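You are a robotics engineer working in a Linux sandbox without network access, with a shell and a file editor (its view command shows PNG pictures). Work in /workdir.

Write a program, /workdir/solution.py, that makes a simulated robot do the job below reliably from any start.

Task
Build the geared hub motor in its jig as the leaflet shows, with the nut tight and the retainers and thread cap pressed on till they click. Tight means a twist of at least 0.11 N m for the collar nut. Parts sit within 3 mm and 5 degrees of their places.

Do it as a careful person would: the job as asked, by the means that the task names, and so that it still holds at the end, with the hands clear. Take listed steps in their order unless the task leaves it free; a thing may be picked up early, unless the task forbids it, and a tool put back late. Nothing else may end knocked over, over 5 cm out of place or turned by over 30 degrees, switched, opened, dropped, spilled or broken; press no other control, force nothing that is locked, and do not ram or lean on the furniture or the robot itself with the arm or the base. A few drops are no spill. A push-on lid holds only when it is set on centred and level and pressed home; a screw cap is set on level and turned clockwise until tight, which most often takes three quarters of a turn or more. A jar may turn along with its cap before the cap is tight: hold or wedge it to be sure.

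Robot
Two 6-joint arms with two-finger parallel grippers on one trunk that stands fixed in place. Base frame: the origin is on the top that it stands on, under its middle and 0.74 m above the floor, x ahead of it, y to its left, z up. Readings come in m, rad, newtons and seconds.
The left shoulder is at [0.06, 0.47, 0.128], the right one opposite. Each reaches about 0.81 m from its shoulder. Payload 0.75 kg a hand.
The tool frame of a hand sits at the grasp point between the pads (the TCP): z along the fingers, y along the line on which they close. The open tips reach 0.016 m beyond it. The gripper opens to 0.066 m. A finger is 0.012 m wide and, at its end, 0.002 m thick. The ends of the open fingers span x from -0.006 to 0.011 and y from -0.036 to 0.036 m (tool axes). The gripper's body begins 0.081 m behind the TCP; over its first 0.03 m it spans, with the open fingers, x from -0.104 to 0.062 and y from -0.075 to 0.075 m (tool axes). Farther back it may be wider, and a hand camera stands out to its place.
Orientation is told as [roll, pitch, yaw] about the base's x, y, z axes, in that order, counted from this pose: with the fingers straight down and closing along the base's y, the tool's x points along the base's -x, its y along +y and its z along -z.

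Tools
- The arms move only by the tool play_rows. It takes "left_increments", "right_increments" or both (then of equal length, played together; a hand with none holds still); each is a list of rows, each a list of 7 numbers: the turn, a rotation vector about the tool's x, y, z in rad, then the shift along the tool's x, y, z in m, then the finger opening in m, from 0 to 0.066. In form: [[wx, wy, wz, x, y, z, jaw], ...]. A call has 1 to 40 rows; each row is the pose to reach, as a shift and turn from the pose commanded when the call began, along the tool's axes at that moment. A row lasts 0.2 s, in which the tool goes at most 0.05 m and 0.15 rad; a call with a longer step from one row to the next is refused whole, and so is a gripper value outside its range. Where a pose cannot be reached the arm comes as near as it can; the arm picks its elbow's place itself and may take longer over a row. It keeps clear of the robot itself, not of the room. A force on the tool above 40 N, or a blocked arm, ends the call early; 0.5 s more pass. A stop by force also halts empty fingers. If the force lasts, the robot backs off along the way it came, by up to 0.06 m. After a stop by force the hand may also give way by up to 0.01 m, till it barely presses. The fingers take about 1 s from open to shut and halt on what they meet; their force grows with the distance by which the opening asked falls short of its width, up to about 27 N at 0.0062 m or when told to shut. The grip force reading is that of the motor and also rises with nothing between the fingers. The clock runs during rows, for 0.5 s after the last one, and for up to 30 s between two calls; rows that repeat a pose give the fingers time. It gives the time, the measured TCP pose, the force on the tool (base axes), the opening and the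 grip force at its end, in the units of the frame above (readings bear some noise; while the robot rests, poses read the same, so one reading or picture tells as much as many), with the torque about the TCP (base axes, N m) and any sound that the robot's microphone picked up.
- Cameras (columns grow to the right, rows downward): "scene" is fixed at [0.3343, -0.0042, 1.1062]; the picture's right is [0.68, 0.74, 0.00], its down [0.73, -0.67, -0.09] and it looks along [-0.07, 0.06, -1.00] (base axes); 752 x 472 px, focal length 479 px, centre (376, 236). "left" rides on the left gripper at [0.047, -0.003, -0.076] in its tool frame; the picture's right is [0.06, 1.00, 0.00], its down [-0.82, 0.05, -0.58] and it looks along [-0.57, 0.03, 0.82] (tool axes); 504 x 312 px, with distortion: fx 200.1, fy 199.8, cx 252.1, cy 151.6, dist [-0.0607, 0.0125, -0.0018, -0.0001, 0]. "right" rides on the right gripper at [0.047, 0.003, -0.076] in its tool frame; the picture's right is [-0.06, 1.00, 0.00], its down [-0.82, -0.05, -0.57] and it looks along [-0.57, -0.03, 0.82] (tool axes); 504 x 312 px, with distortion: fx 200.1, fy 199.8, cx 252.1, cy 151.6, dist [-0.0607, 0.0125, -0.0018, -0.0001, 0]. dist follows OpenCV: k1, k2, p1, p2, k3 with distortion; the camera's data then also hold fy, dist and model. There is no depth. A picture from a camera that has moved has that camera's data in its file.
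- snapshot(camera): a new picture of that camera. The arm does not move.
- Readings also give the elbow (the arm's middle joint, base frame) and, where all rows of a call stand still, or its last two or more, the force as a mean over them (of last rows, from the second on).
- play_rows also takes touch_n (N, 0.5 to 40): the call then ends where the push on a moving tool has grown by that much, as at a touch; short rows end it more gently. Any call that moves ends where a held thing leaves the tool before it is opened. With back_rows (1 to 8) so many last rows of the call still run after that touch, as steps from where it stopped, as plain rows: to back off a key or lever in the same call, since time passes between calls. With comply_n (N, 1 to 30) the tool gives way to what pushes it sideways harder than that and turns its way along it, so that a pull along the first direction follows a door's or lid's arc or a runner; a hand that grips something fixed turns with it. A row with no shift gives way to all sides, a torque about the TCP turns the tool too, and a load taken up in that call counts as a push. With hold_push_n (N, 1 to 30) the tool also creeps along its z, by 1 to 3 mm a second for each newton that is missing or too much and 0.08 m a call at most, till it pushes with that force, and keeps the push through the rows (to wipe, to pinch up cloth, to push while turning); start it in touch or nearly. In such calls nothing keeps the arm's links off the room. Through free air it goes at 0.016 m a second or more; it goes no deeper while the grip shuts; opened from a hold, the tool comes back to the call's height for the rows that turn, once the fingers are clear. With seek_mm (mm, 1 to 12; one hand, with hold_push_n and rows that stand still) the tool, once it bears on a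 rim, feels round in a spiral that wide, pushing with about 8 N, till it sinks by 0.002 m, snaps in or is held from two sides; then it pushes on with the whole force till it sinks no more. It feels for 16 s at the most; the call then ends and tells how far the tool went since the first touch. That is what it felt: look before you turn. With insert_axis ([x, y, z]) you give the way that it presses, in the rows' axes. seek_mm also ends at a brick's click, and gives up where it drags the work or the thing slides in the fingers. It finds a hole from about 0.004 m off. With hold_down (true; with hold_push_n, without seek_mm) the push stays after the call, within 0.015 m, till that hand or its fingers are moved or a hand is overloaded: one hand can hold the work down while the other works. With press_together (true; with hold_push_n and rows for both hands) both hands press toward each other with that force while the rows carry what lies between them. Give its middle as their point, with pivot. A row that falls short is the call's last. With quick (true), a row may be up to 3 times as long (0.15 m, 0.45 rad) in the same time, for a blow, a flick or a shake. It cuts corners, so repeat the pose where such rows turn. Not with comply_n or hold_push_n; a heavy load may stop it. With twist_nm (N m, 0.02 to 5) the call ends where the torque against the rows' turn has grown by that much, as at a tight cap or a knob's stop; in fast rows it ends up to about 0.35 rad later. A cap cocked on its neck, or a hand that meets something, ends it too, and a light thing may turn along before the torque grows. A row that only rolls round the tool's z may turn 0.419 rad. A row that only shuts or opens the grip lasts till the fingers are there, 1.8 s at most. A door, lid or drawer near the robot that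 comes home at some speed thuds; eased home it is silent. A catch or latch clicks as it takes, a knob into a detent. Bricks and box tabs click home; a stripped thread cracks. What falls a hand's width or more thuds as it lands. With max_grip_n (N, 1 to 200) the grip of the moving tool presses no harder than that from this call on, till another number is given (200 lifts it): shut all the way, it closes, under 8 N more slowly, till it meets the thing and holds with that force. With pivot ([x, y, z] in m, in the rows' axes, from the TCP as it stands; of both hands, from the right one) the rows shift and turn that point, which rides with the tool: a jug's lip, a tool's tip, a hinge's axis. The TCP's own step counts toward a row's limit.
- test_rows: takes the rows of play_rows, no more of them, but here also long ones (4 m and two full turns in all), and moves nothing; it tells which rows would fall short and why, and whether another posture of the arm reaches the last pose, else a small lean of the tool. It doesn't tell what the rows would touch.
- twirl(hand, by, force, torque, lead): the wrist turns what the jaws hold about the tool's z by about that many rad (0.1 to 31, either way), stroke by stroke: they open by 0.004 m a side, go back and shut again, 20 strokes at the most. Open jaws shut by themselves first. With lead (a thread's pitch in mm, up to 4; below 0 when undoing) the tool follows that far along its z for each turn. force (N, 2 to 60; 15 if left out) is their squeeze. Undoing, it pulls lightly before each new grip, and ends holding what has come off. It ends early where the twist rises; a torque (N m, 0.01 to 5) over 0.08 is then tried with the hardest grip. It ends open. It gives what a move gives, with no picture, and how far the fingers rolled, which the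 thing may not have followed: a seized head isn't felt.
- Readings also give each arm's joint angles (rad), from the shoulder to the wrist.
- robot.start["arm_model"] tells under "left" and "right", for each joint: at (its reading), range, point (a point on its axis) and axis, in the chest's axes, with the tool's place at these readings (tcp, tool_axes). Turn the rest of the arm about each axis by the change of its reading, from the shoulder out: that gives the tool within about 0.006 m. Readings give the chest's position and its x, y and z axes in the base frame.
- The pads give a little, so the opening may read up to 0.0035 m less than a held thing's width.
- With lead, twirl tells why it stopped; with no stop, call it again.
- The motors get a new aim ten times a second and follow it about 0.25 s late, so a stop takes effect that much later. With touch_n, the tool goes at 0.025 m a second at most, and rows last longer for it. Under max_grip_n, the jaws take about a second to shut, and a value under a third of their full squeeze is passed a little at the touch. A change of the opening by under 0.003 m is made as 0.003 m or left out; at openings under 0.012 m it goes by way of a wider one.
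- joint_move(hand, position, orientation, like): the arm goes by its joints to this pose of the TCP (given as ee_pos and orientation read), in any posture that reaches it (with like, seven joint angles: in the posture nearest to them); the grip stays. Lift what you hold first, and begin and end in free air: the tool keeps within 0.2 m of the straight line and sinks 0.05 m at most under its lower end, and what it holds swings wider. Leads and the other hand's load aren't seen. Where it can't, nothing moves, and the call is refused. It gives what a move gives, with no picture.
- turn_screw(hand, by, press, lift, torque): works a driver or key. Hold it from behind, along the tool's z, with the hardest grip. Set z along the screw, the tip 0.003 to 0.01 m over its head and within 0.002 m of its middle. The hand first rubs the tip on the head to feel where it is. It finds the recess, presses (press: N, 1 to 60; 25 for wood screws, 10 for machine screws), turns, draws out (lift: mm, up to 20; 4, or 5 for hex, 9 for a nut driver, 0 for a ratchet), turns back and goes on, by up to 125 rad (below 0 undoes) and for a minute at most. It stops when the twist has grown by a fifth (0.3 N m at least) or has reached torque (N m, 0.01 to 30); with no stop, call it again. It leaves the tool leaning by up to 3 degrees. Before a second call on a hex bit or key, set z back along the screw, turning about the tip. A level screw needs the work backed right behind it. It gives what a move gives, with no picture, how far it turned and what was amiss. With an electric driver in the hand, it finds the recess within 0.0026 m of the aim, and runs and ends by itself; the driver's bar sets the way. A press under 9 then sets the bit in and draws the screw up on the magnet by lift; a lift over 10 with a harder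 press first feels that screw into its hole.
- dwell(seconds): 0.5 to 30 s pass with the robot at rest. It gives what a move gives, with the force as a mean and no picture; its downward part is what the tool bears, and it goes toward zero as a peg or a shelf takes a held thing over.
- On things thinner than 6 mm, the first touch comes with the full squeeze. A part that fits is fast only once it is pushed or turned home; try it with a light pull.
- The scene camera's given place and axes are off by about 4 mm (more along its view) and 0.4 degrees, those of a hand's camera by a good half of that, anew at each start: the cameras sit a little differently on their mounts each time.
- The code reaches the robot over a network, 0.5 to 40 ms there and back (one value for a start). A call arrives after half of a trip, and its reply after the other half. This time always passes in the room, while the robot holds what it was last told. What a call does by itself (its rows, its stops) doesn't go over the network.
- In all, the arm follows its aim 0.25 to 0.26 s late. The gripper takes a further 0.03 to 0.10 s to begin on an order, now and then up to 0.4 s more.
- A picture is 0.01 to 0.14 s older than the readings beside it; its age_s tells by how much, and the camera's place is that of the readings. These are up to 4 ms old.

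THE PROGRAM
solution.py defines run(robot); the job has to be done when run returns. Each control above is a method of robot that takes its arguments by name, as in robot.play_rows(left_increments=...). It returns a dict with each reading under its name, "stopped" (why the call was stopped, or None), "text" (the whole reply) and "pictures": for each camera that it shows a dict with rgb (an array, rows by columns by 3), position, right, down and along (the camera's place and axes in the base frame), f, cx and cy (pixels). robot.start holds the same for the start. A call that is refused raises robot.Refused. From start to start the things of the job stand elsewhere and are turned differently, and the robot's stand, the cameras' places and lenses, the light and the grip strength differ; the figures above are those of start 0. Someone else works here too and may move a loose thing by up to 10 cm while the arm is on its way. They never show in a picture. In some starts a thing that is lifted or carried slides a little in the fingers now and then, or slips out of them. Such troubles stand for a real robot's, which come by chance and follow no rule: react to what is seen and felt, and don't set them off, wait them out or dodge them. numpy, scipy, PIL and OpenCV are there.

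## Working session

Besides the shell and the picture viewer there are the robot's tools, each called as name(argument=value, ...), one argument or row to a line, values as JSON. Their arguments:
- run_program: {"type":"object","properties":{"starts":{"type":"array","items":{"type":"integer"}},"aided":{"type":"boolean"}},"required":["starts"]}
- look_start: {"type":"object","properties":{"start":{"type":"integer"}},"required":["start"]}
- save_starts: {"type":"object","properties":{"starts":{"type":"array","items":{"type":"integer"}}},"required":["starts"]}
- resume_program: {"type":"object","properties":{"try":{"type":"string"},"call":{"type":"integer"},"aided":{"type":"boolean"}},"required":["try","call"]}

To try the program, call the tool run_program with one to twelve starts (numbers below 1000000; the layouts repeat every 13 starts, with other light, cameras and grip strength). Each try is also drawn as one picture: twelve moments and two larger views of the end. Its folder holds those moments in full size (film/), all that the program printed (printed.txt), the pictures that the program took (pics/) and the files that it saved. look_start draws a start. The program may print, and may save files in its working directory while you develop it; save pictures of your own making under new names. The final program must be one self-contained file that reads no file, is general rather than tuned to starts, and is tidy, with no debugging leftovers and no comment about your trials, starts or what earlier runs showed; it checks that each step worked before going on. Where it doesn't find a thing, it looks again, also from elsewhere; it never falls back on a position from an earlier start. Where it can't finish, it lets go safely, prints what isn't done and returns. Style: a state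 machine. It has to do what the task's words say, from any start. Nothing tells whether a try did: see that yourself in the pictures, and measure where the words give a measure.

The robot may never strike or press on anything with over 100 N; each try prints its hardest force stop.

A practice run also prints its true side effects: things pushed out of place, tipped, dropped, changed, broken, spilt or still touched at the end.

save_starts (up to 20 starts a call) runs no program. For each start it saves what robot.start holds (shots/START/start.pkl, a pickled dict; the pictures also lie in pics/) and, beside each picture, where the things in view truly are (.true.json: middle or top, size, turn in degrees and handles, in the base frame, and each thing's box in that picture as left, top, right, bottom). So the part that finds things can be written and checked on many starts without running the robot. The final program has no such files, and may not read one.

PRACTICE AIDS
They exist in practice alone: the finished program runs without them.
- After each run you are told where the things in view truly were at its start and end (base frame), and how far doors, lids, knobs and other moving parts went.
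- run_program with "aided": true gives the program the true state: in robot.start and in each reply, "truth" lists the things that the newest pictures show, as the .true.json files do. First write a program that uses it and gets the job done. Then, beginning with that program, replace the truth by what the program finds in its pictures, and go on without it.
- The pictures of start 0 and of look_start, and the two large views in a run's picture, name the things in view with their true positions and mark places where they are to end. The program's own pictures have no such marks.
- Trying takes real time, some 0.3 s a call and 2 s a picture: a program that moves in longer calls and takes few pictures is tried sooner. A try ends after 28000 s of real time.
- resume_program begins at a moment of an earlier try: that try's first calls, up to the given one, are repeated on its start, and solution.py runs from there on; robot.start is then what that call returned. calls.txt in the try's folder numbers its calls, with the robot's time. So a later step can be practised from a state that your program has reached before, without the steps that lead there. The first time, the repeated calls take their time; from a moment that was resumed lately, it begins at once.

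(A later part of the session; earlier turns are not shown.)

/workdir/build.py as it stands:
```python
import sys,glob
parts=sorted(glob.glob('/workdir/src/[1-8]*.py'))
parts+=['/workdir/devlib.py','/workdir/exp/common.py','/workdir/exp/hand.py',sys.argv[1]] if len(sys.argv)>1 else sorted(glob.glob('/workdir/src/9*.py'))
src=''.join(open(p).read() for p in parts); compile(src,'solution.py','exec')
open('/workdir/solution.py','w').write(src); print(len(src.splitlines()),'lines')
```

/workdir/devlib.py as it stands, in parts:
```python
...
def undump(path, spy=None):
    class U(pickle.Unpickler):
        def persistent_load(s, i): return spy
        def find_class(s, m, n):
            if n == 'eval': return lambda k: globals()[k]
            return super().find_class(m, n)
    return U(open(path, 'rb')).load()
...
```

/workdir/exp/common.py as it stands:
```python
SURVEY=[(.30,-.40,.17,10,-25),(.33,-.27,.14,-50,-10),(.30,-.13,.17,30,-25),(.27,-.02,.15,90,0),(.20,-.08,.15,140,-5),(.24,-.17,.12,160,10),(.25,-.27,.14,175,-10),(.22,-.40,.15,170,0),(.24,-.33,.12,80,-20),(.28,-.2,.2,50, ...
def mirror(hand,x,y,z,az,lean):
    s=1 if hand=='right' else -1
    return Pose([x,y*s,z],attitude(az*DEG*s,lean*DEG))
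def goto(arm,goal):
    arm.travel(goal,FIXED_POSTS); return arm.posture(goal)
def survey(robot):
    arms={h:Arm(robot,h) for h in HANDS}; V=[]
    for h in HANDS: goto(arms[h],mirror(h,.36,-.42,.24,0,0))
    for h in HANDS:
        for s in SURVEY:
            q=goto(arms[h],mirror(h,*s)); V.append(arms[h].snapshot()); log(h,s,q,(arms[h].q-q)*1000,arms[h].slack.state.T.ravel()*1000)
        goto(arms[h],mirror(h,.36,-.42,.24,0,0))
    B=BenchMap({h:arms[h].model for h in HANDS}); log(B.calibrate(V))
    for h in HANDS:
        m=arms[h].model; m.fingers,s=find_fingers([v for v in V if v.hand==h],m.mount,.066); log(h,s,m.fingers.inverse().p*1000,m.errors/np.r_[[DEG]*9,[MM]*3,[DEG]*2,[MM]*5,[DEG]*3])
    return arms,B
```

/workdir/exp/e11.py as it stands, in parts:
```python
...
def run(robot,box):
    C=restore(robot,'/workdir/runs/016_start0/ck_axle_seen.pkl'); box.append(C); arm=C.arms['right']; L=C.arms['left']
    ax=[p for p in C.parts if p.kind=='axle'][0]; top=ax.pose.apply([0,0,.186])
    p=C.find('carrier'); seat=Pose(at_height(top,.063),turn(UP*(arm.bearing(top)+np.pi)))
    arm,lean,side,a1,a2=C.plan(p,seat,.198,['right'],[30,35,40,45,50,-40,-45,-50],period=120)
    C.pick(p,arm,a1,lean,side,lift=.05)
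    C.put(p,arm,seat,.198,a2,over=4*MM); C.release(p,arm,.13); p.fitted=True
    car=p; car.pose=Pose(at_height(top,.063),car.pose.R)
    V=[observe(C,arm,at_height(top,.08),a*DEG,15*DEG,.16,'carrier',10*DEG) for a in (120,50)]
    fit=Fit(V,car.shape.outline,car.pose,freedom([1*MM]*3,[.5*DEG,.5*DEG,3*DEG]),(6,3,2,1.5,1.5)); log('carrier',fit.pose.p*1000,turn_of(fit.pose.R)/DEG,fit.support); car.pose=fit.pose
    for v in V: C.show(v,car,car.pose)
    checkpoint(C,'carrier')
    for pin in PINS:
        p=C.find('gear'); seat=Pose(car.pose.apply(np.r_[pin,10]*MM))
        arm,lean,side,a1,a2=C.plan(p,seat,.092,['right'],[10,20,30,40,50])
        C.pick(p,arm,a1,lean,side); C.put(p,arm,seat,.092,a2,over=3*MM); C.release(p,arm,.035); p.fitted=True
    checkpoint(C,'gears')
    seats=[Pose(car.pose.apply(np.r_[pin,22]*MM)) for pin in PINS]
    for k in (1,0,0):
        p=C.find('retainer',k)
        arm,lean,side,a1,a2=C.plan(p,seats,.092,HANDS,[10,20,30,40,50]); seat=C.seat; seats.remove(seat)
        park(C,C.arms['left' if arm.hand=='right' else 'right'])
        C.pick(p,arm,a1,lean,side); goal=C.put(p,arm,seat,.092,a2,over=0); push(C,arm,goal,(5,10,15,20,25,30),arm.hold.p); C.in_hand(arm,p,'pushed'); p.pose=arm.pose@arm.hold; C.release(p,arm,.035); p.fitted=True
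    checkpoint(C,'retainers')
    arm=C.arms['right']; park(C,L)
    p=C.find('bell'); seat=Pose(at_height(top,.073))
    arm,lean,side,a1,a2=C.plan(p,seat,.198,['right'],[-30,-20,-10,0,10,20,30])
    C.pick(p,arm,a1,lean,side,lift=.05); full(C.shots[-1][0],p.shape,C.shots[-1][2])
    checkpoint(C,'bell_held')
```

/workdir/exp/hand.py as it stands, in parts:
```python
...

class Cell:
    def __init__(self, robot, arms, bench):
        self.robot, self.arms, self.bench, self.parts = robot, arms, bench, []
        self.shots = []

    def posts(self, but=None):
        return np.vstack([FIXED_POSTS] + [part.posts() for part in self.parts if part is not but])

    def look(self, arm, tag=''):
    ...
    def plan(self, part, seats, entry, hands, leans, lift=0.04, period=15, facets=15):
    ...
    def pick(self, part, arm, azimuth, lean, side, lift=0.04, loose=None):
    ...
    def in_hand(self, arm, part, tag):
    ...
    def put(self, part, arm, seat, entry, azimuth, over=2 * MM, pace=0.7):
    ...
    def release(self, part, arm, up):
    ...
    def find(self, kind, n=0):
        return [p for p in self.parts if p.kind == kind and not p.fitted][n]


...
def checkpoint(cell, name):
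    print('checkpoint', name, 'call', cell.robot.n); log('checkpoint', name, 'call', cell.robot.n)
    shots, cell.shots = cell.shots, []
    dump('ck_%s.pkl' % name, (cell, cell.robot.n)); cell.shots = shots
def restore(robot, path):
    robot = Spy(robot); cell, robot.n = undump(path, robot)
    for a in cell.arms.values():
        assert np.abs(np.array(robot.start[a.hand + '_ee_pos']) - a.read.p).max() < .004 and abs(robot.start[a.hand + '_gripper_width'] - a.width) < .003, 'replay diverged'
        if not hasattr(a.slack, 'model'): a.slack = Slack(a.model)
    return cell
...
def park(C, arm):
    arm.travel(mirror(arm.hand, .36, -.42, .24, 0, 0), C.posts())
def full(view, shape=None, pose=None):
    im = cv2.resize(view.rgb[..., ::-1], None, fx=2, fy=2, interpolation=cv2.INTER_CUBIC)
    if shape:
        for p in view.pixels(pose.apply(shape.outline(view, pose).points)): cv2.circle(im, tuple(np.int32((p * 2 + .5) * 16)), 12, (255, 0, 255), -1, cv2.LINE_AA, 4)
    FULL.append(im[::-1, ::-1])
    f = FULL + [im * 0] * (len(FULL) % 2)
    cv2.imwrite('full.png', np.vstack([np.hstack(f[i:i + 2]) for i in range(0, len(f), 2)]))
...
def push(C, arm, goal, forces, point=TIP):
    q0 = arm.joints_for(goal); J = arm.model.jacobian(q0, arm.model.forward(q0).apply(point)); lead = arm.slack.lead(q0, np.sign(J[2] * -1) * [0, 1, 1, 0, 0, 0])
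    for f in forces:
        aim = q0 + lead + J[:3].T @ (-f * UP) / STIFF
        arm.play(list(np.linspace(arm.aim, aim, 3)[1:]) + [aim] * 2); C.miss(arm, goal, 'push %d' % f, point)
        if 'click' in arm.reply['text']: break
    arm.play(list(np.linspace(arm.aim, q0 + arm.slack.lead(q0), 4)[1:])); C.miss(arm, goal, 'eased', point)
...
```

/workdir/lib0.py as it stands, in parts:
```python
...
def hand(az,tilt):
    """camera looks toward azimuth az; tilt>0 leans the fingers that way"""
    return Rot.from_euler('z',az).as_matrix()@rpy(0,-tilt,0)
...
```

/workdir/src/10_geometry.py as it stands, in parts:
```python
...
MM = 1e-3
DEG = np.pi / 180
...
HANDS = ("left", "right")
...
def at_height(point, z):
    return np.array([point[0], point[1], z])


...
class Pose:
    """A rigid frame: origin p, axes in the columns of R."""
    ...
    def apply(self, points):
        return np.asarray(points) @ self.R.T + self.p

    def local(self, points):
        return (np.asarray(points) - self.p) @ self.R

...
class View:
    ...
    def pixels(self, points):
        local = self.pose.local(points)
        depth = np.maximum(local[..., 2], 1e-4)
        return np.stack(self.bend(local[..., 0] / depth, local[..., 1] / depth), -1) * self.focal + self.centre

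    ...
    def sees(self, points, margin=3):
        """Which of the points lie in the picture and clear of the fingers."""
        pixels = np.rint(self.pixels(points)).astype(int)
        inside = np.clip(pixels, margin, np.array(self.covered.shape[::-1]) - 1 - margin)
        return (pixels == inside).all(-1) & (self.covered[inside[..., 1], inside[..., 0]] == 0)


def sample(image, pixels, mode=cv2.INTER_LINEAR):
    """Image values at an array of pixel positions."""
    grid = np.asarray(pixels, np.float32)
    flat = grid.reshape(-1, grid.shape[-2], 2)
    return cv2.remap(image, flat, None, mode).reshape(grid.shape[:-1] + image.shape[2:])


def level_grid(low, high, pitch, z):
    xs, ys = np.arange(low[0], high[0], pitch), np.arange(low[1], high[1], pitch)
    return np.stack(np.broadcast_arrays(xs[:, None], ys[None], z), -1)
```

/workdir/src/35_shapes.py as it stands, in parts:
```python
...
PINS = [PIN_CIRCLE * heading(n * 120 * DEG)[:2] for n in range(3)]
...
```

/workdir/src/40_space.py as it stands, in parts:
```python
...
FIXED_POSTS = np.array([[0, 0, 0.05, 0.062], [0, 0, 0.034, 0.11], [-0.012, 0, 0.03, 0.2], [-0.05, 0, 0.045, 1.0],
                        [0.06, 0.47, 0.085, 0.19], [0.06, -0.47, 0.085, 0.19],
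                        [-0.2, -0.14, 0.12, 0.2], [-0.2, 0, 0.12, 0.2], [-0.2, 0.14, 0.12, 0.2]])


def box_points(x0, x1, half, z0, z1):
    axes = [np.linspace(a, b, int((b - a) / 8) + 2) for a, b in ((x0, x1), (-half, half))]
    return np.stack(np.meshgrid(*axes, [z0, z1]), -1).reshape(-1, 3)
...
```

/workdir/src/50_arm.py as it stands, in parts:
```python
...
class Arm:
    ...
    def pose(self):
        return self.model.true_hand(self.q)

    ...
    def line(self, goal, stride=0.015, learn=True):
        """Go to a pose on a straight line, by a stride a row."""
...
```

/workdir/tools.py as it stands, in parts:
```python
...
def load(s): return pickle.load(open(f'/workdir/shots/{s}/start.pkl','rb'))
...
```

```bash
cd /workdir && cat tools.py dev.py refine.py; python -c "
import json
for s in (0,1,2,5):
    print(s,[ (t['name'],t.get('middle') or t.get('top'),t.get('size'),t.get('turn')) for t in (lambda d: d if isinstance(d,list) else d.get('things',d))(json.load(open(f'shots/{s}/pics/000_scene.true.json')))][:30])
" 2>&1 | cut -c1-2500
```

```text
import pickle, json, numpy as np, cv2
def load(s): return pickle.load(open(f'/workdir/shots/{s}/start.pkl','rb'))
def truth(s): return json.load(open(f'/workdir/shots/{s}/pics/000_scene.true.json'))['things']
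def save(p,rgb): cv2.imwrite(p,cv2.cvtColor(np.ascontiguousarray(rgb),cv2.COLOR_RGB2BGR))
def ortho(pic,z=0.0,x0=-0.3,x1=0.45,y0=-0.6,y1=0.6,res=0.001):
    xs=np.arange(x1,x0,-res); ys=np.arange(y1,y0,-res)
    X,Y=np.meshgrid(xs,ys,indexing='ij')
    P=np.stack([X,Y,np.full_like(X,z)],-1)-np.array(pic['position'])
    d=P@np.array(pic['along'])
    u=P@np.array(pic['right'])/d*pic['f']+pic['cx']; v=P@np.array(pic['down'])/d*pic['f']+pic['cy']
    return cv2.remap(pic['rgb'],u.astype(np.float32),v.astype(np.float32),cv2.INTER_CUBIC)
import glob,sys
def sheet(files,out,cols=2,fx=2,crop=None,label=True):
    ims=[]
    for f in files:
        im=cv2.imread(f) if isinstance(f,str) else f
        if crop: im=im[crop[1]:crop[3],crop[0]:crop[2]]
        im=cv2.resize(im,None,fx=fx,fy=fx,interpolation=cv2.INTER_CUBIC if fx>=1 else cv2.INTER_AREA)
        if label and isinstance(f,str): cv2.putText(im,f.split('/')[-1][:-4],(4,16),0,.5,(0,255,255),1)
        ims.append(im)
    H=max(i.shape[0] for i in ims); W=max(i.shape[1] for i in ims)
    ims=[cv2.copyMakeBorder(i,0,H-i.shape[0],0,W-i.shape[1],0) for i in ims]
    while len(ims)%cols: ims.append(np.zeros_like(ims[0]))
    cv2.imwrite(out,np.vstack([np.hstack(ims[i:i+cols]) for i in range(0,len(ims),cols)]))
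import glob,pickle,json,sys,time
for f in sorted(glob.glob('/workdir/src/[1-8]*.py')): exec(compile(open(f).read(),f,'exec'))
from tools import sheet,save,load,truth
np.set_printoptions(precision=2,suppress=True,linewidth=170)
def readpose(o,h): return Pose(o[h+'_ee_pos'],Rotation.from_euler('xyz',o[h+'_orientation']).as_matrix()@FINGERS_DOWN)
def calviews(run):
    st,out=pickle.load(open(run+'/cal.pkl','rb')); M={h:ArmModel(st,h) for h in HANDS}; V=[]
    for h in HANDS:
        ms=[readpose(o,h).inverse()@View(p).read for hh,o,p in out if hh==h]
        M[h].mount=ms[0].moved(np.mean([m.minus(ms[0]) for m in ms],0))
    for h,o,p in out:
        v=View(p); v.hand=h; v.ee=readpose(o,h); v.qj=np.array(o[h+'_joint angles'])[JOINTS]
        v.q=M[h].solve(v.read@M[h].mount.inverse(),v.qj)[0]; V.append(v)
    return st,M,V
exec(open('/workdir/devlib.py').read().replace("open('log.txt', 'w')","sys.stdout"))
for f in ('exp/common.py','exp/hand.py'): exec(compile(open('/workdir/'+f).read(),f,'exec'))
from dev import *
def refine(make,p0,sets,sd=1.5,reaches=(4,3,2,1.5,1.5),yaw=False):
    """make(p)->Shape; sets: [(pose,views)]"""
    p=np.array(p0,float); poses=[s[0] for s in sets]; n=len(p)
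    for reach in reaches:
        S=make(p); obs=[]
        for k,(_,vs) in enumerate(sets):
            for v in vs:
                E=S.edges; keep=v.sees(poses[k].apply(E.points))&~S.hides(E.points,poses[k].local(v.pose.p))
                if keep.sum()<3: continue
                o=E.only(keep); u,nn=o.project(v,poses[k]); obs.append((k,v,keep,nn,*find_edges(v,u,nn,o.contrasts,reach)))
        def mv(k,d): return poses[k].moved(np.r_[d[n+3*k:n+3*k+2]*MM,0,0,0,d[n+3*k+2]*DEG*yaw])
        def res(d):
            E=make(p+d[:n]).edges
            return np.concatenate([((v.pixels(mv(k,d).apply(E.points[keep]))-f)*nn).sum(1) for k,v,keep,nn,f,w in obs])
        r,J=slopes(res,n+3*len(sets),1e-3); w=np.concatenate([o[5] for o in obs]); d=np.zeros(J.shape[1])
        pri=np.r_[np.ones(n)/np.square(sd),[.01]*3*len(sets)]; x0=np.r_[p-p0,[0]*3*len(sets)]
        for sc in np.geomspace(reach,.3*reach,6):
            t=w/(1+((r+J@d)/sc)**2)**2/.35**2/4; d=-np.linalg.solve(J.T@(J*t[:,None])+np.diag(pri),J.T@(t*r)+pri*x0)
        poses=[mv(k,d) for k in range(len(sets))]; p=p+d[:n]
    return p,poses,np.mean(w*(abs(r+J@d)<.6))
0 [('drive cover', None, [0.114, 0.114, 0.018], None), ('sealed bearing', None, [0.032, 0.032, 0.01], None), ('long axle', None, [0.017, 0.017, 0.186], None), ('planet carrier', None, [0.084, 0.084, 0.038], None), ('planet gear', None, [0.035, 0.035, 0.012], None), ('planet gear', None, [0.035, 0.035, 0.012], None), ('planet gear', None, [0.035, 0.035, 0.012], None), ('rotor bell', None, [0.09, 0.09, 0.051], None), ('small stator', None, [0.075, 0.075, 0.038], None), ('hub shell', None, [0.134, 0.134, 0.091], None), ('top cover', None, [0.114, 0.114, 0.016], None), ('sealed bearing', None, [0.032, 0.032, 0.01], None), ('dust seal', None, [0.036, 0.036, 0.009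], None), ('brass spacer', None, [0.02, 0.02, 0.014], None), ('thick washer', None, [0.03, 0.03, 0.004], None), ('gear retainer', None, [0.014, 0.014, 0.009], None)]
1 [('drive cover', None, [0.114, 0.114, 0.018], None), ('sealed bearing', None, [0.032, 0.032, 0.01], None), ('long axle', None, [0.017, 0.017, 0.186], None), ('planet carrier', None, [0.084, 0.084, 0.038], None), ('planet gear', None, [0.035, 0.035, 0.012], None), ('planet gear', None, [0.035, 0.035, 0.012], None), ('planet gear', None, [0.035, 0.035, 0.012], None), ('rotor bell', None, [0.09, 0.09, 0.051], None), ('small stator', None, [0.075, 0.075, 0.038], None), ('hub shell', None, [0.134, 0.134, 0.091], None), ('top cover', None, [0.114, 0.114, 0.016], None), ('sealed bearing', None, [0.032, 0.032, 0.01], None), ('dust seal', None, [0.036, 0.036, 0.009], None), ('brass spacer', None, [0.02, 0.02, 0.014], None), ('thick washer', None, [0.03, 0.03, 0.004], None), ('gear retainer', None, [0.014, 0.014, 0.009], None)]
2 [('drive cover', None, [0.114, 0.114, 0.018], None), ('sealed bearing', None, [0.032, 0.032, 0.01], None), ('long axle', None, [0.017, 0.017, 0.186], None), ('planet carrier', None, [0.084, 0.084, 0.038], None), ('planet gear', None, [0.035, 0.035, 0.012], None), ('rotor bell', None, [0.09, 0.09, 0.051], None), ('small stator', None, [0.075, 0.075, 0.038], None), ('hub shell', None, [0.134, 0.134, 0.091], None), ('top cover', None, [0.114, 0.114, 0.016], None), ('sealed bearing', None, [0.032, 0.032, 0.01], None), ('dust seal', None, [0.036, 0.036, 0.009], None), ('brass spacer', None, [0.02, 0.02, 0.014], None), ('thick washer', None, [0.03, 0.03, 0.004], None), ('gear retainer', None, [0.014, 0.014, 0.009], None), ('gear retainer', None, [0.014, 0.014, 0.009], None), ('gear retainer', None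, [0.014, 0.014, 0.009], None)]
5 [('drive cover', None, [0.114, 0.114, 0.018], None), ('planet carrier', None, [0.084, 0.084, 0.038], None), ('planet gear', None, [0.035, 0.035, 0.012], None), ('planet gear', None, [0.035, 0.035, 0.012], None), ('planet gear', None, [0.035, 0.035, 0.012], None), ('rotor bell', None, [0.09, 0.09, 0.051], None), ('small stator', None, [0.075, 0.075, 0.038], None), ('hub shell', None, [0.134, 0.134, 0.091], None), ('top cover', None, [0.114, 0.114, 0.016], None), ('sealed bearing', None, [0.032, 0.032, 0.01], None), ('dust seal', None, [0.036, 0.036, 0.009], None), ('brass spacer', None, [0.02, 0.02, 0.014], None), ('thick washer', None, [0.03, 0.03, 0.004], None), ('gear retainer', None, [0.014, 0.014, 0.009], None), ('gear retainer', None, [0.014, 0.014, 0.009], None), ('gear retainer', None, [0.014, 0.014, 0.009], None)]
```

```bash
cd /workdir && cat > t10.py <<'E'
from dev import *
C,n=undump('runs/013_start0/ck_survey.pkl') if os.path.exists('runs/013_start0/ck_survey.pkl') else (None,0)
V=C.bench.views
g=level_grid((-.12,-.6),(.45,.6),.0008,0.)
st=[]
for v in V:
    px=v.pixels(g); im=sample(v.rgb,px,cv2.INTER_LINEAR).astype(np.float32)
    ok=v.sees(g)&(v.pose.local(g)[...,2]>.02)&(np.linalg.norm(g[...,:2]-v.pose.p[:2],axis=-1)<.33)
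    im[~ok]=np.nan; st.append(im)
med=np.nan_to_num(np.nanmedian(st,0)).astype(np.uint8)[::-1,::-1,::-1].copy()
for x in np.arange(-.1,.45,.05):
    r=int((.45-x)/.0008); cv2.line(med,(0,r),(12,r),(0,255,255)); cv2.putText(med,'%.2f'%x,(14,r+4),0,.4,(0,255,255))
for y in np.arange(-.55,.6,.05):
    c=int((.6-y)/.0008); cv2.line(med,(c,0),(c,12),(0,255,255)); cv2.putText(med,'%.2f'%y,(c-16,24),0,.4,(0,255,255))
cv2.imwrite('v/a.png',med)
E
ls runs/013_start0; python t10.py 2>&1 | tail -3
```

```text
calls.txt
ck_bearing.pkl
ck_cover.pkl
ck_survey.pkl
film
film.png
log.txt
pics
printed.txt
shots.pkl
solution.py
tiles.png
/workdir/t10.py:10: RuntimeWarning: All-NaN slice encountered
  med=np.nan_to_num(np.nanmedian(st,0)).astype(np.uint8)[::-1,::-1,::-1].copy()
```

View /workdir/v/a.png

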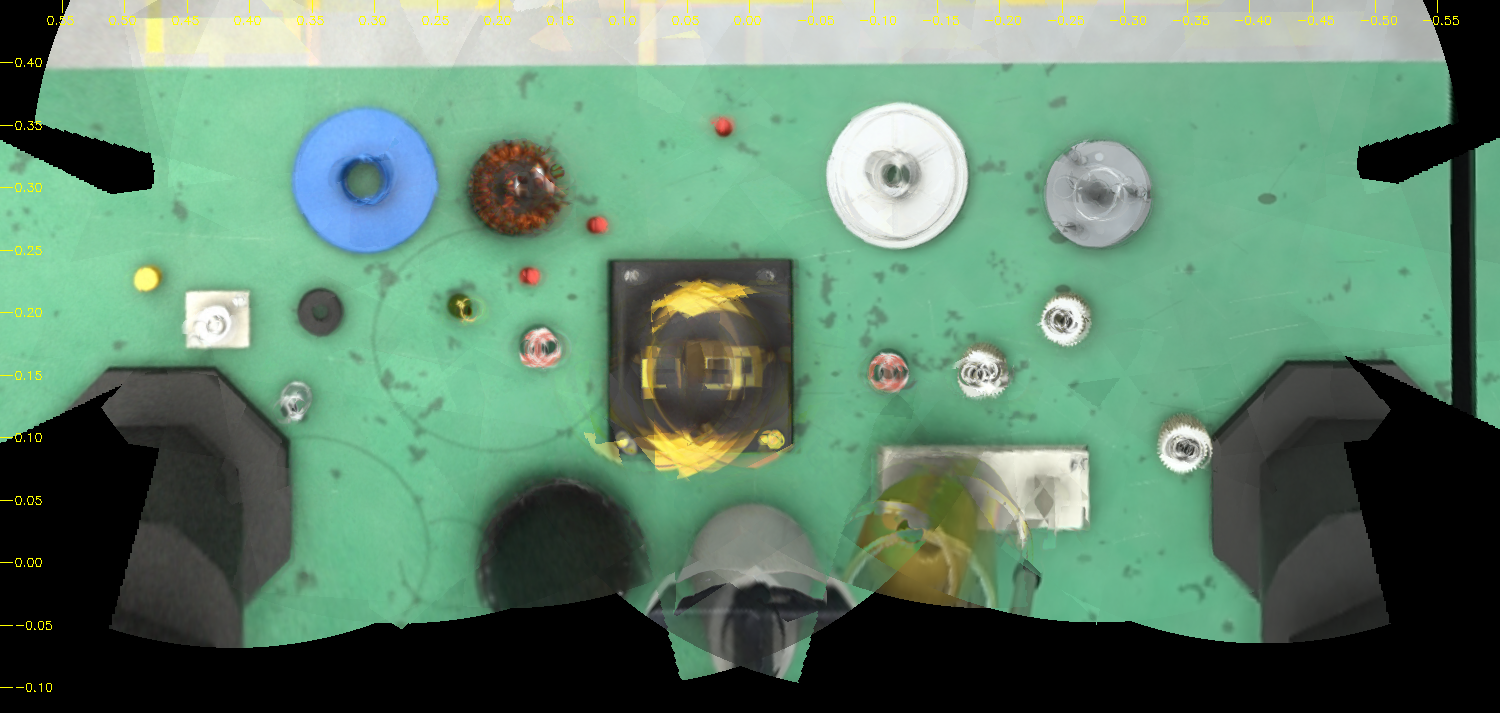

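```bash
cd /workdir && python - <<'E'
import re
s=open('src/40_space.py').read()
s=s.replace("""                        [0.06, 0.47, 0.085, 0.19], [0.06, -0.47, 0.085, 0.19],
                        [-0.2, -0.14, 0.12, 0.2], [-0.2, 0, 0.12, 0.2], [-0.2, 0.14, 0.12, 0.2]])
""","""                        [-0.2, -0.14, 0.12, 0.2], [-0.2, 0, 0.12, 0.2], [-0.2, 0.14, 0.12, 0.2]]
                       + [[0.06, y, *size] for y in (0.47, -0.47) for size in ((0.085, 0.19), (0.102, 0.022))]
                       + [[0.06 + 0.07 * np.cos(a), y + 0.07 * np.sin(a), 0.038, 0.022]
                          for y in (0.47, -0.47) for a in np.arange(22.5, 360, 45) * DEG])
""")
open('src/40_space.py','w').write(s)
s=open('exp/hand.py').read()
s=s.replace("return np.vstack([FIXED_POSTS] + [part","return np.vstack([FIXED_POSTS, EXTRA] + [part")
s=s.replace("class Cell:","""EXTRA = np.array([[.063, y, .04, .009] for y in (-.135, -.19, -.24)] + [[.063, -.236, .02, .034], [.063, -.151, .006, .03], [.198, .425, .034, .008]]
                 + [[.167 + a, .0395 + b, .022, .013] for a in (-.057, .057) for b in (-.057, .057)])
class Cell:""")
open('exp/hand.py','w').write(s)
E
cat > exp/e12.py <<'E'
@guarded
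def run(robot,box):
    C=restore(robot,'/workdir/runs/021_start0/ck_carrier.pkl'); box.append(C); arm=C.arms['right']; L=C.arms['left']
    ax=[p for p in C.parts if p.kind=='axle'][0]; top=ax.pose.apply([0,0,.186])
    car=[p for p in C.parts if p.kind=='carrier'][0]
    seats=[Pose(car.pose.apply(np.r_[pin,10]*MM)) for pin in PINS]
    for k in (2,0,0):
        p=C.find('gear',k)
        arm,lean,side,a1,a2=C.plan(p,seats,.092,['right'],[10,20,30,40]); seat=C.seat; seats.remove(seat)
        C.pick(p,arm,a1,lean,side); C.put(p,arm,seat,.092,a2,over=3*MM); C.release(p,arm,.035); p.fitted=True
    checkpoint(C,'gears')
    seats=[Pose(car.pose.apply(np.r_[pin,22]*MM)) for pin in PINS]
    for k in (1,0,0):
        p=C.find('retainer',k)
        arm,lean,side,a1,a2=C.plan(p,seats,.092,HANDS,[10,20,30,40,50]); seat=C.seat; seats.remove(seat)
        park(C,C.arms['left' if arm.hand=='right' else 'right'])
        C.pick(p,arm,a1,lean,side); goal=C.put(p,arm,seat,.092,a2,over=0); push(C,arm,goal,(5,10,15,20,25,30),arm.hold.p); C.in_hand(arm,p,'pushed'); p.pose=arm.pose@arm.hold; C.release(p,arm,.035); p.fitted=True
    checkpoint(C,'retainers')
    arm=C.arms['right']; park(C,L)
    p=C.find('bell'); seat=Pose(at_height(top,.073))
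    arm,lean,side,a1,a2=C.plan(p,seat,.198,['right'],[-30,-20,-10,0,10,20,30])
    C.pick(p,arm,a1,lean,side,lift=.05); full(C.shots[-1][0],p.shape,C.shots[-1][2])
    checkpoint(C,'bell_held')
E
python build.py exp/e12.py
```

```text
1268 lines
```

resume_program(
  try="021_start0",
  call=183,
)

```text
start 0: the program ran to its end; ended at 483 s after 154 calls; force stops 1, the hardest at 42 N; side effects: gm clip is still touched; gm planet is still touched; picture: runs/022_start0/film.png
truly, at the start (base frame, m): drive cover middle [0.31, -0.119, 0.009], turned 90.0 degrees; sealed bearing middle [0.157, -0.111, 0.005], turned 121.0 degrees; long axle middle [0.065, -0.235, 0.101], turned 90.0 degrees; planet carrier middle [0.295, -0.278, 0.019], turned 61.0 degrees; planet gear middle [0.158, -0.186, 0.006], turned 77.0 degrees; planet gear middle [0.198, -0.254, 0.006], turned 71.0 degrees; planet gear middle [0.101, -0.345, 0.006], turned 58.0 degrees; rotor bell middle [0.065, -0.15, 0.034], turned 90.0 degrees; small stator middle [0.3, 0.19, 0.019], turned 85.0 degrees; hub shell middle [0.013, 0.153, 0.046], turned 70.0 degrees; top cover middle [0.309, 0.307, 0.008], turned 93.0 degrees; sealed bearing middle [0.178, 0.17, 0.005], turned 122.0 degrees; dust seal middle [0.206, 0.344, 0.005], turned 107.0 degrees; brass spacer middle [0.208, 0.233, 0.007], turned 60.0 degrees; thick washer middle [0.2, 0.425, 0.016], turned 90.0 degrees; gear retainer middle [0.272, 0.124, 0.005], turned 80.0 degrees
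truly, at the end (base frame, m): drive cover middle [0.17, 0.04, 0.049], turned 105.0 degrees; planet carrier middle [0.171, 0.041, 0.082], turned -66.0 degrees; planet gear middle [0.168, 0.012, 0.08], turned -69.0 degrees; planet gear middle [0.147, 0.059, 0.08], turned 180.0 degrees; planet gear middle [0.199, 0.054, 0.078], turned 2.0 degrees; rotor bell middle [0.065, -0.15, 0.034], turned 90.0 degrees; small stator middle [0.3, 0.19, 0.019], turned 85.0 degrees; hub shell middle [0.013, 0.153, 0.046], turned 70.0 degrees; top cover middle [0.309, 0.307, 0.008], turned 93.0 degrees; dust seal middle [0.206, 0.344, 0.005], turned 107.0 degrees; brass spacer middle [0.208, 0.233, 0.007], turned 60.0 degrees; thick washer middle [0.2, 0.425, 0.016], turned 90.0 degrees; gear retainer middle [0.169, 0.012, 0.092], turned 90.0 degrees; gear retainer middle [0.199, 0.054, 0.09], turned 36.0 degrees; gear retainer middle [0.147, 0.059, 0.091], turned 168.0 degrees; collar nut middle [0.136, 0.363, 0.007], turned 84.0 degrees
checkpoint gears call 247
le "solution.py", line 1262, in run
    C.pick(p,arm,a1,lean,side); goal=C.put(p,arm,seat,.092,a2,over=0); push(C,arm,goal,(5,10,15,20,25,30),arm.hold.p); C.in_hand(arm,p,'pushed'); p.pose=arm.pose@arm.hold; C.release(p,arm,.035); p.fitted=True
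                                                                       ~~~~^^^^^^^^^^^^^^^^^^^^^^^^^^^^^^^^^^^^^^^^^^
  File "solution.py", line 1237, in push
    arm.play(list(np.linspace(arm.aim, aim, 3)[1:]) + [aim] * 2); C.miss(arm, goal, 'push %d' % f, point)
    ~~~~~~~~^^^^^^^^^^^^^^^^^^^^^^^^^^^^^^^^^^^^^^^^^^^^^^^^^^^^
  File "solution.py", line 804, in play
    raise Setback(f"the {self.hand} arm was stopped: {self.reply['stopped']}")
<run_path>.Setback: the left arm was stopped: stopped in row 4 (left hand): the force on the tool passed its limit at 42 N (the readings are from after the stop); the commanded pose is now the measured one

calls 337
```

```bash
cd /workdir && cut -c1-200 runs/022_start0/log.txt | grep -v "  look" | grep -v "^     " | head -150
```

```text
plan gear right lean 40 side 1 take 210 put 150 merits 1.34 1.79 0.2 s
  fit [ 2.04 -1.05  0.    0.    0.    0.  ] support 0.41 144
  at above miss [-0.45 -0.27 -0.07] deg [0.1  0.2  0.04] call 186 F [1.7 0.4 2.1]
  at above miss [-0.45 -0.27 -0.07] deg [0.1  0.2  0.04] call 186 F [1.7 0.4 2.1]
  at grasp miss [0.26 0.84 0.41] deg [0.13 0.25 0.08] call 187 F [ 0.5 -0.3  2.1]
  at grasp miss [-0.29  0.01  0.01] deg [-0.28 -0.08  0.58] call 189 F [ 0.5  0.7 -2. ]
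  at shut miss [0.96 0.4  0.27] deg [-0.07 -0.35  0.37] call 190 F [ 1.3  1.7 -0.9]
  width 34.2 force 27.6
  fit [0.08 0.12 0.   0.   0.   0.  ] support 0.47 132
  in hand [-0.26 -0.03  0.05] [ 0.08 -1.59 -0.06] support 0.61 132 width 34.2
  at hover miss [ 0.86 -1.04 -8.  ] deg [-1.06  0.42 -0.13] call 195 F [3.5 6.1 0.1]
  in hand [ 0.02 -0.06  0.05] [ 0.25  0.39 -0.18] support 0.68 132 width 34.2
  at near miss [ 1.39 -0.88 -1.01] deg [-0.35  0.09  0.07] call 197 F [2.9 6.  0.4]
  at near miss [ 0.55  0.32 -0.86] deg [0.29 0.32 0.24] call 198 F [ 0.8  0.6 -0.5]
  at down 13 miss [ 0.63 -0.24  1.42] deg [ 0.33 -0.16 -0.07] call 199 F [ 1.  -0.7  1.6]
  at down -3 miss [0.03 0.27 3.32] deg [ 0.44 -0.07 -0.23] call 200 F [ 1.3 -0.7  4.2]
  part z [196.68  49.1   73.25] None 
  lies at [197.31  48.81  74.23] tilt [ 0.76 -1.04] support 0.54 144
plan gear right lean 30 side 1 take 225 put 75 merits 1.81 1.76 0.7 s
  fit [ 1.47 -0.99  0.    0.    0.    0.  ] support 0.51 144
  at above miss [-0.04 -0.04 -1.51] deg [-0.01 -0.12 -0.12] call 207 F [0.2 2.5 1.5]
  at above miss [-0.04 -0.04 -1.51] deg [-0.01 -0.12 -0.12] call 207 F [0.2 2.5 1.5]
  at grasp miss [-0.    1.36  0.37] deg [0.1  0.01 0.11] call 208 F [0.2 0.3 1.3]
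  at grasp miss [-0.08  0.36  0.3 ] deg [-0.23 -0.15  0.82] call 210 F [ 0.9  1.4 -1.2]
  at shut miss [-0.4   0.45  0.31] deg [-0.2  -0.04  0.99] call 211 F [-0.5  1.8  0. ]
  width 34.2 force 26.9
  fit [-0.61  0.43  0.    0.    0.    0.  ] support 0.58 130
  in hand [-0.57  0.04 -0.05] [-0.1  -2.41  0.05] support 0.60 131 width 34.2
  at hover miss [1.98 0.83 1.3 ] deg [0.28 0.03 0.08] call 216 F [-1.2 -2.5 -1. ]
  in hand [0.24 0.03 0.18] [-0.2   1.06  0.1 ] support 0.65 131 width 34.2
  at near miss [-0.09 -0.19 -0.  ] deg [-0.04  0.   -0.06] call 218 F [-0.4 -0.5  1.5]
  at near miss [-0.09 -0.19 -0.  ] deg [-0.04  0.   -0.06] call 218 F [-0.4 -0.5  1.5]
  at down 13 miss [ 0.02  0.07 -0.23] deg [-0.   -0.05  0.06] call 219 F [1.  0.8 1.2]
  at down -3 miss [-0.13  0.52  3.32] deg [ 0.29 -0.05  0.13] call 220 F [-1.6 -6.2 10.2]
  part z [162.11  10.42  72.94] None 
  lies at [162.12   9.96  74.19] tilt [-0.16 -1.46] support 0.53 144
plan gear right lean 30 side 1 take 255 put 0 merits 1.82 1.75 0.7 s
  fit [ 0.91 -0.38  0.    0.    0.    0.  ] support 0.58 144
  at above miss [ 0.03 -0.08 -0.33] deg [-0.31  0.36  0.1 ] call 228 F [0.6 1.3 1.1]
  at above miss [ 0.03 -0.08 -0.33] deg [-0.31  0.36  0.1 ] call 228 F [0.6 1.3 1.1]
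  at grasp miss [ 0.23  0.9  -0.12] deg [-0.04  0.22  0.03] call 229 F [1.4 0.5 1.3]
  at grasp miss [ 0.51  0.41 -0.23] deg [-0.    0.11 -0.54] call 231 F [ 0.8  0.2 -0.4]
  at shut miss [ 0.55  0.51 -0.22] deg [-0.03  0.01 -0.37] call 232 F [-1.  -1.7  0.6]
  width 34.4 force 26.8
  fit [ 0.34 -0.15  0.    0.    0.    0.  ] support 0.57 133
  in hand [-0.25  0.01  0.04] [ 0.02 -1.18 -0.02] support 0.65 133 width 34.4
  at hover miss [ 2.7   0.53 -6.62] deg [-0.96  0.08 -0.26] call 238 F [-0.7  8.5 -0.6]
  in hand [ 0.19 -0.02  0.06] [-0.14  1.13  0.1 ] support 0.62 133 width 34.4
  at near miss [-1.66  0.12 -1.53] deg [-0.32  0.35 -0.23] call 240 F [0.3 8.2 0.4]
  at near miss [0.27 0.12 0.03] deg [-0.04 -0.68 -0.55] call 241 F [ 0.6 -0.4 -2.2]
  at down 13 miss [-0.46 -0.33  1.06] deg [ 0.19 -0.27  0.2 ] call 242 F [-0.6  7.7 -0.3]
  at down -3 miss [-0.83 -0.17  2.49] deg [ 0.29 -0.15  0.42] call 243 F [-0.8  0.8  7. ]
  part z [144.9   58.99  72.72] None 
  lies at [144.68  59.04  74.02] tilt [-1.6   0.35] support 0.58 144
checkpoint gears call 247
plan retainer left lean 20 side 1 take 225 put 285 merits 1.86 1.50 1.7 s
  fit [ 0.96 -1.46  0.    0.    0.    0.  ] support 0.86 45
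  at above miss [-0.05 -0.27  0.56] deg [-0.3  -0.07 -0.1 ] call 251 F [-0.1 -0.7  2.4]
  at above miss [-0.05 -0.27  0.56] deg [-0.3  -0.07 -0.1 ] call 251 F [-0.1 -0.7  2.4]
  at grasp miss [ 0.45 -0.17 -0.04] deg [-0.04  0.05 -0.12] call 252 F [-1.1  0.1  0.9]
  at grasp miss [ 0.45 -0.17 -0.04] deg [-0.04  0.05 -0.12] call 252 F [-1.1  0.1  0.9]
  at shut miss [ 0.11  0.18 -1.62] deg [0.15 0.24 0.02] call 253 F [-0.5  1.1  2.8]
  width 13.1 force 27.3
  fit [-0.36  0.02  0.    0.    0.    0.  ] support 0.70 20
  in hand [ 0.05 -0.    0.12] [-0.   2.3  0. ] support 0.70 20 width 13.1
  at hover miss [-0.55 -0.2   1.93] deg [-0.2  -0.07  0.08] call 258 F [ 0.1  4.  -0.3]
  in hand [ 0.01 -0.01  0.06] [-0.01  0.72  0.01] support 0.70 20 width 13.1
  at near miss [ 0.75 -0.77  0.21] deg [-0.12 -0.25  0.2 ] call 260 F [0.7 0.8 1.6]
  at near miss [-0.03  0.31 -0.46] deg [ 0.22 -0.01 -0.38] call 262 F [ 0.1 -0.8 -1.5]
  at down 1 miss [-1.26 -2.06  3.99] deg [-0.48 -0.04 -0.15] call 263 F [-2.2  3.   7.5]
  at down 0 miss [-1.15 -1.95  2.05] deg [-0.56 -0.18 -0.1 ] call 264 F [0.1 0.2 5.1]
  part z [144.62  57.08  87.28] None 
  at push 5 miss [-1.57 -0.22  0.28] deg [0.07 0.11 0.2 ] call 265 F [-0.6  0.9  9.4]
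  SAYS ['heard: snap'] ['stopped', 'text', 'heard', 'pictures']
  at push 10 miss [-1.8   0.52 -0.91] deg [0.49 0.13 0.01] call 266 F [-0.1 -2.4 13.5]
  at push 15 miss [-2.2   1.84 -1.89] deg [0.84 0.35 0.08] call 267 F [ 0.6 -5.2 16.4]
  at push 20 miss [-2.21  2.32 -2.18] deg [ 1.09  0.32 -0.05] call 268 F [ 2.2 -6.3 27.7]
  at push 25 miss [-2.03  3.68 -2.47] deg [ 1.28  0.28 -0.24] call 269 F [ 3.  -9.6 33.8]
  SAYS ['heard: pop'] ['stopped', 'text', 'heard', 'pictures']
  at push 30 miss [-1.88  4.25 -2.55] deg [ 1.49  0.34 -0.24] call 270 F [  2.3 -10.   36.3]
  SAYS ['heard: snap'] ['stopped', 'text', 'heard', 'pictures']
  at eased miss [-0.79  2.39 -1.19] deg [0.67 0.3  0.31] call 271 F [-1.1  2.7  3.3]
  in hand [-0.97  0.   -0.51] [-0.06 -0.34  0.03] support 0.38 20 width 13.1
  lies at [146.    60.15  84.69] tilt [-0.02  0.46] support 0.74 44
plan retainer right lean 20 side 1 take 75 put 75 merits 2.11 1.02 1.4 s
  fit [-0.48 -0.58  0.    0.    0.    0.  ] support 0.93 45
  at above miss [0.57 1.53 0.34] deg [ 0.06 -0.02 -0.05] call 280 F [-2.4 -6.1 -0.1]
  at above miss [-0.1  -0.23 -0.26] deg [-0.47  0.01 -0.04] call 282 F [0.7 1.  0.4]
  at grasp miss [-0.91 -1.29 -2.5 ] deg [-0.43  0.18  0.06] call 283 F [ 0.3 -0.3  4.9]
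  at grasp miss [ 0.05 -0.96 -2.38] deg [-0.35 -0.01 -0.11] call 289 F [ 2.3  4.9 -1.3]
  at shut miss [ 0.92 -0.08 -0.97] deg [ 0.23 -0.05 -0.06] call 290 F [3.  8.4 1.2]
  width 13.0 force 27.2
  fit [0.95 0.19 0.   0.   0.   0.  ] support 0.74 19
  in hand [0.02 0.01 0.08] [-0.01  0.55  0.  ] support 0.69 20 width 13.0
  at hover miss [-1.28  1.6   0.25] deg [0.16 0.04 0.03] call 295 F [-1.1 -3.5 -0.2]
  in hand [-0.03  0.01  0.02] [-0.    0.18 -0.  ] support 0.66 20 width 13.0
  at near miss [ 0.93 -0.56 -0.38] deg [-0.11 -0.04  0.06] call 297 F [-0.2  0.4  1.4]
  at near miss [ 0.13 -0.36  0.03] deg [-0.11 -0.04  0.06] call 300 F [-0.4 -1.9 -1.5]
  at down 1 miss [0.02 2.07 3.83] deg [ 0.48 -0.03  0.15] call 301 F [-1.4 -1.5  6.5]
  at down 0 miss [-0.49  1.88  4.3 ] deg [ 0.48 -0.02  0.16] call 302 F [-0.9 -1.1  7.1]
  part z [161.79  11.64  88.92] None 
  at push 5 miss [-0.55  0.47  0.37] deg [-0.13 -0.08  0.24] call 303 F [-0.6 -0.4  9.7]
  at push 10 miss [-0.75 -1.51 -1.65] deg [-0.62  0.05  0.01] call 304 F [-0.3  0.6 14.5]
  SAYS ['heard: snap'] ['stopped', 'text', 'heard', 'pictures']
  at push 15 miss [-1.27 -3.14 -3.39] deg [-1.23  0.21 -0.  ] call 305 F [ 1.1  4.7 17.1]
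  at push 20 miss [-1.24 -3.33 -3.58] deg [-1.21  0.09  0.19] call 306 F [ 0.9  6.7 19.3]
  at push 25 miss [-1.38 -3.81 -4.  ] deg [-1.4   0.25  0.06] call 307 F [ 2.4 13.3 21.8]
  at push 30 miss [-1.38 -4.   -4.2 ] deg [-1.4   0.25  0.06] call 308 F [ 3.3 13.5 26.6]
  at eased miss [-1.12 -3.   -3.39] deg [-1.1   0.28  0.16] call 309 F [ 0.8 -0.8  1.8]
  in hand [0. 0. 0.] [0. 0. 0.] support 0.00 19 width 13.1
  lies at [161.01   7.21  80.74] tilt [0.33 0.92] support 0.36 45
plan retainer left lean 20 side 1 take 300 put 240 merits 2.06 1.02 1.4 s
  fit [ 0.01 -0.15  0.    0.    0.    0.  ] support 0.80 45
  at above miss [0.47 0.41 0.39] deg [-0.01  0.01 -0.29] call 318 F [-2.7  3.4  0.8]
  at above miss [0.47 0.41 0.39] deg [-0.01  0.01 -0.29] call 318 F [-2.7  3.4  0.8]
  at grasp miss [1.09 0.35 0.15] deg [ 0.06 -0.09 -0.11] call 319 F [0.3 0.2 0.9]
  at grasp miss [-0.18  0.47 -0.44] deg [0.07 0.22 0.37] call 320 F [0.4 0.3 0.1]
  at shut miss [-0.93  1.24 -0.63] deg [0.32 0.37 0.48] call 321 F [0.  0.5 0.1]
  width 13.0 force 26.9
  fit [-0.37 -0.04  0.    0.    0.    0.  ] support 0.66 20
  in hand [0.03 0.   0.13] [ 0.    2.51 -0.  ] support 0.60 20 width 13.0
  at hover miss [ 2.39 -1.6  -0.08] deg [ 0.05 -0.47  0.21] call 326 F [-2.2  4.  -0.7]
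  in hand [0.11 0.01 0.12] [-0.01  1.5  -0.01] support 0.65 20 width 13.0
  at near miss [ 0.46 -1.43 -0.12] deg [-0.17 -0.28 -0.02] call 328 F [ 2.4 -3.9  0.6]
  at near miss [ 0.53 -0.17  0.14] deg [-0.2   0.04 -0.02] call 330 F [ 0.7 -1.4 -0.6]
  at down 1 miss [-0.07 -0.94  1.83] deg [-0.13  0.18  0.16] call 331 F [0.1 0.7 1.1]
  at down 0 miss [ 0.26 -1.25  2.  ] deg [-0.21  0.05 -0.12] call 332 F [-0.5 -0.5  5.8]
  part z [196.95  47.45  86.93] None 
  at push 5 miss [1.5  0.14 0.99] deg [ 0.17 -0.7  -0.43] call 333 F [ 0.7 -2.4 14.2]
  at push 10 miss [1.59 1.79 0.11] deg [ 0.65 -1.46 -1.41] call 334 F [-2.3 -2.8 17.1]
  at push 15 miss [ 1.43  4.15 -2.28] deg [ 1.59 -2.82 -2.35] call 335 F [-1.  -5.9 21.5]
  at push 20 miss [ 1.78  5.3  -3.18] deg [ 2.09 -3.56 -2.73] call 336 F [-3.  -7.1 30.8]
  SAYS ['stops so far: 1, the hardest at 42 N', 'stopped in row 4 (left hand): the force on the tool passed its limit at 42 N (the readings are from after the stop); the commanded pose is now the meas
Traceback (most recent call last):
  File "solution.py", line 1181, in run
    try: body(robot, box)
  File "solution.py", line 1262, in run
    C.pick(p,arm,a1,lean,side); goal=C.put(p,arm,seat,.092,a2,over=0); push(C,arm,goal,(5,10,15,20,25,30),arm.hold.p); C.in_hand(arm,p,'pushed'); p.pose=arm.pose@arm.hold; C.release(p,arm,.035); p.fit
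  File "solution.py", line 1237, in push
    arm.play(list(np.linspace(arm.aim, aim, 3)[1:]) + [aim] * 2); C.miss(arm, goal, 'push %d' % f, point)
    ~~~~~~~~^^^^^^^^^^^^^^^^^^^^^^^^^^^^^^^^^^^^^^^^^^^^^^^^^^^^
  File "solution.py", line 804, in play
    raise Setback(f"the {self.hand} arm was stopped: {self.reply['stopped']}")
<run_path>.Setback: the left arm was stopped: stopped in row 4 (left hand): the force on the tool passed its limit at 42 N (the readings are from after the stop); the commanded pose is now the measure
```

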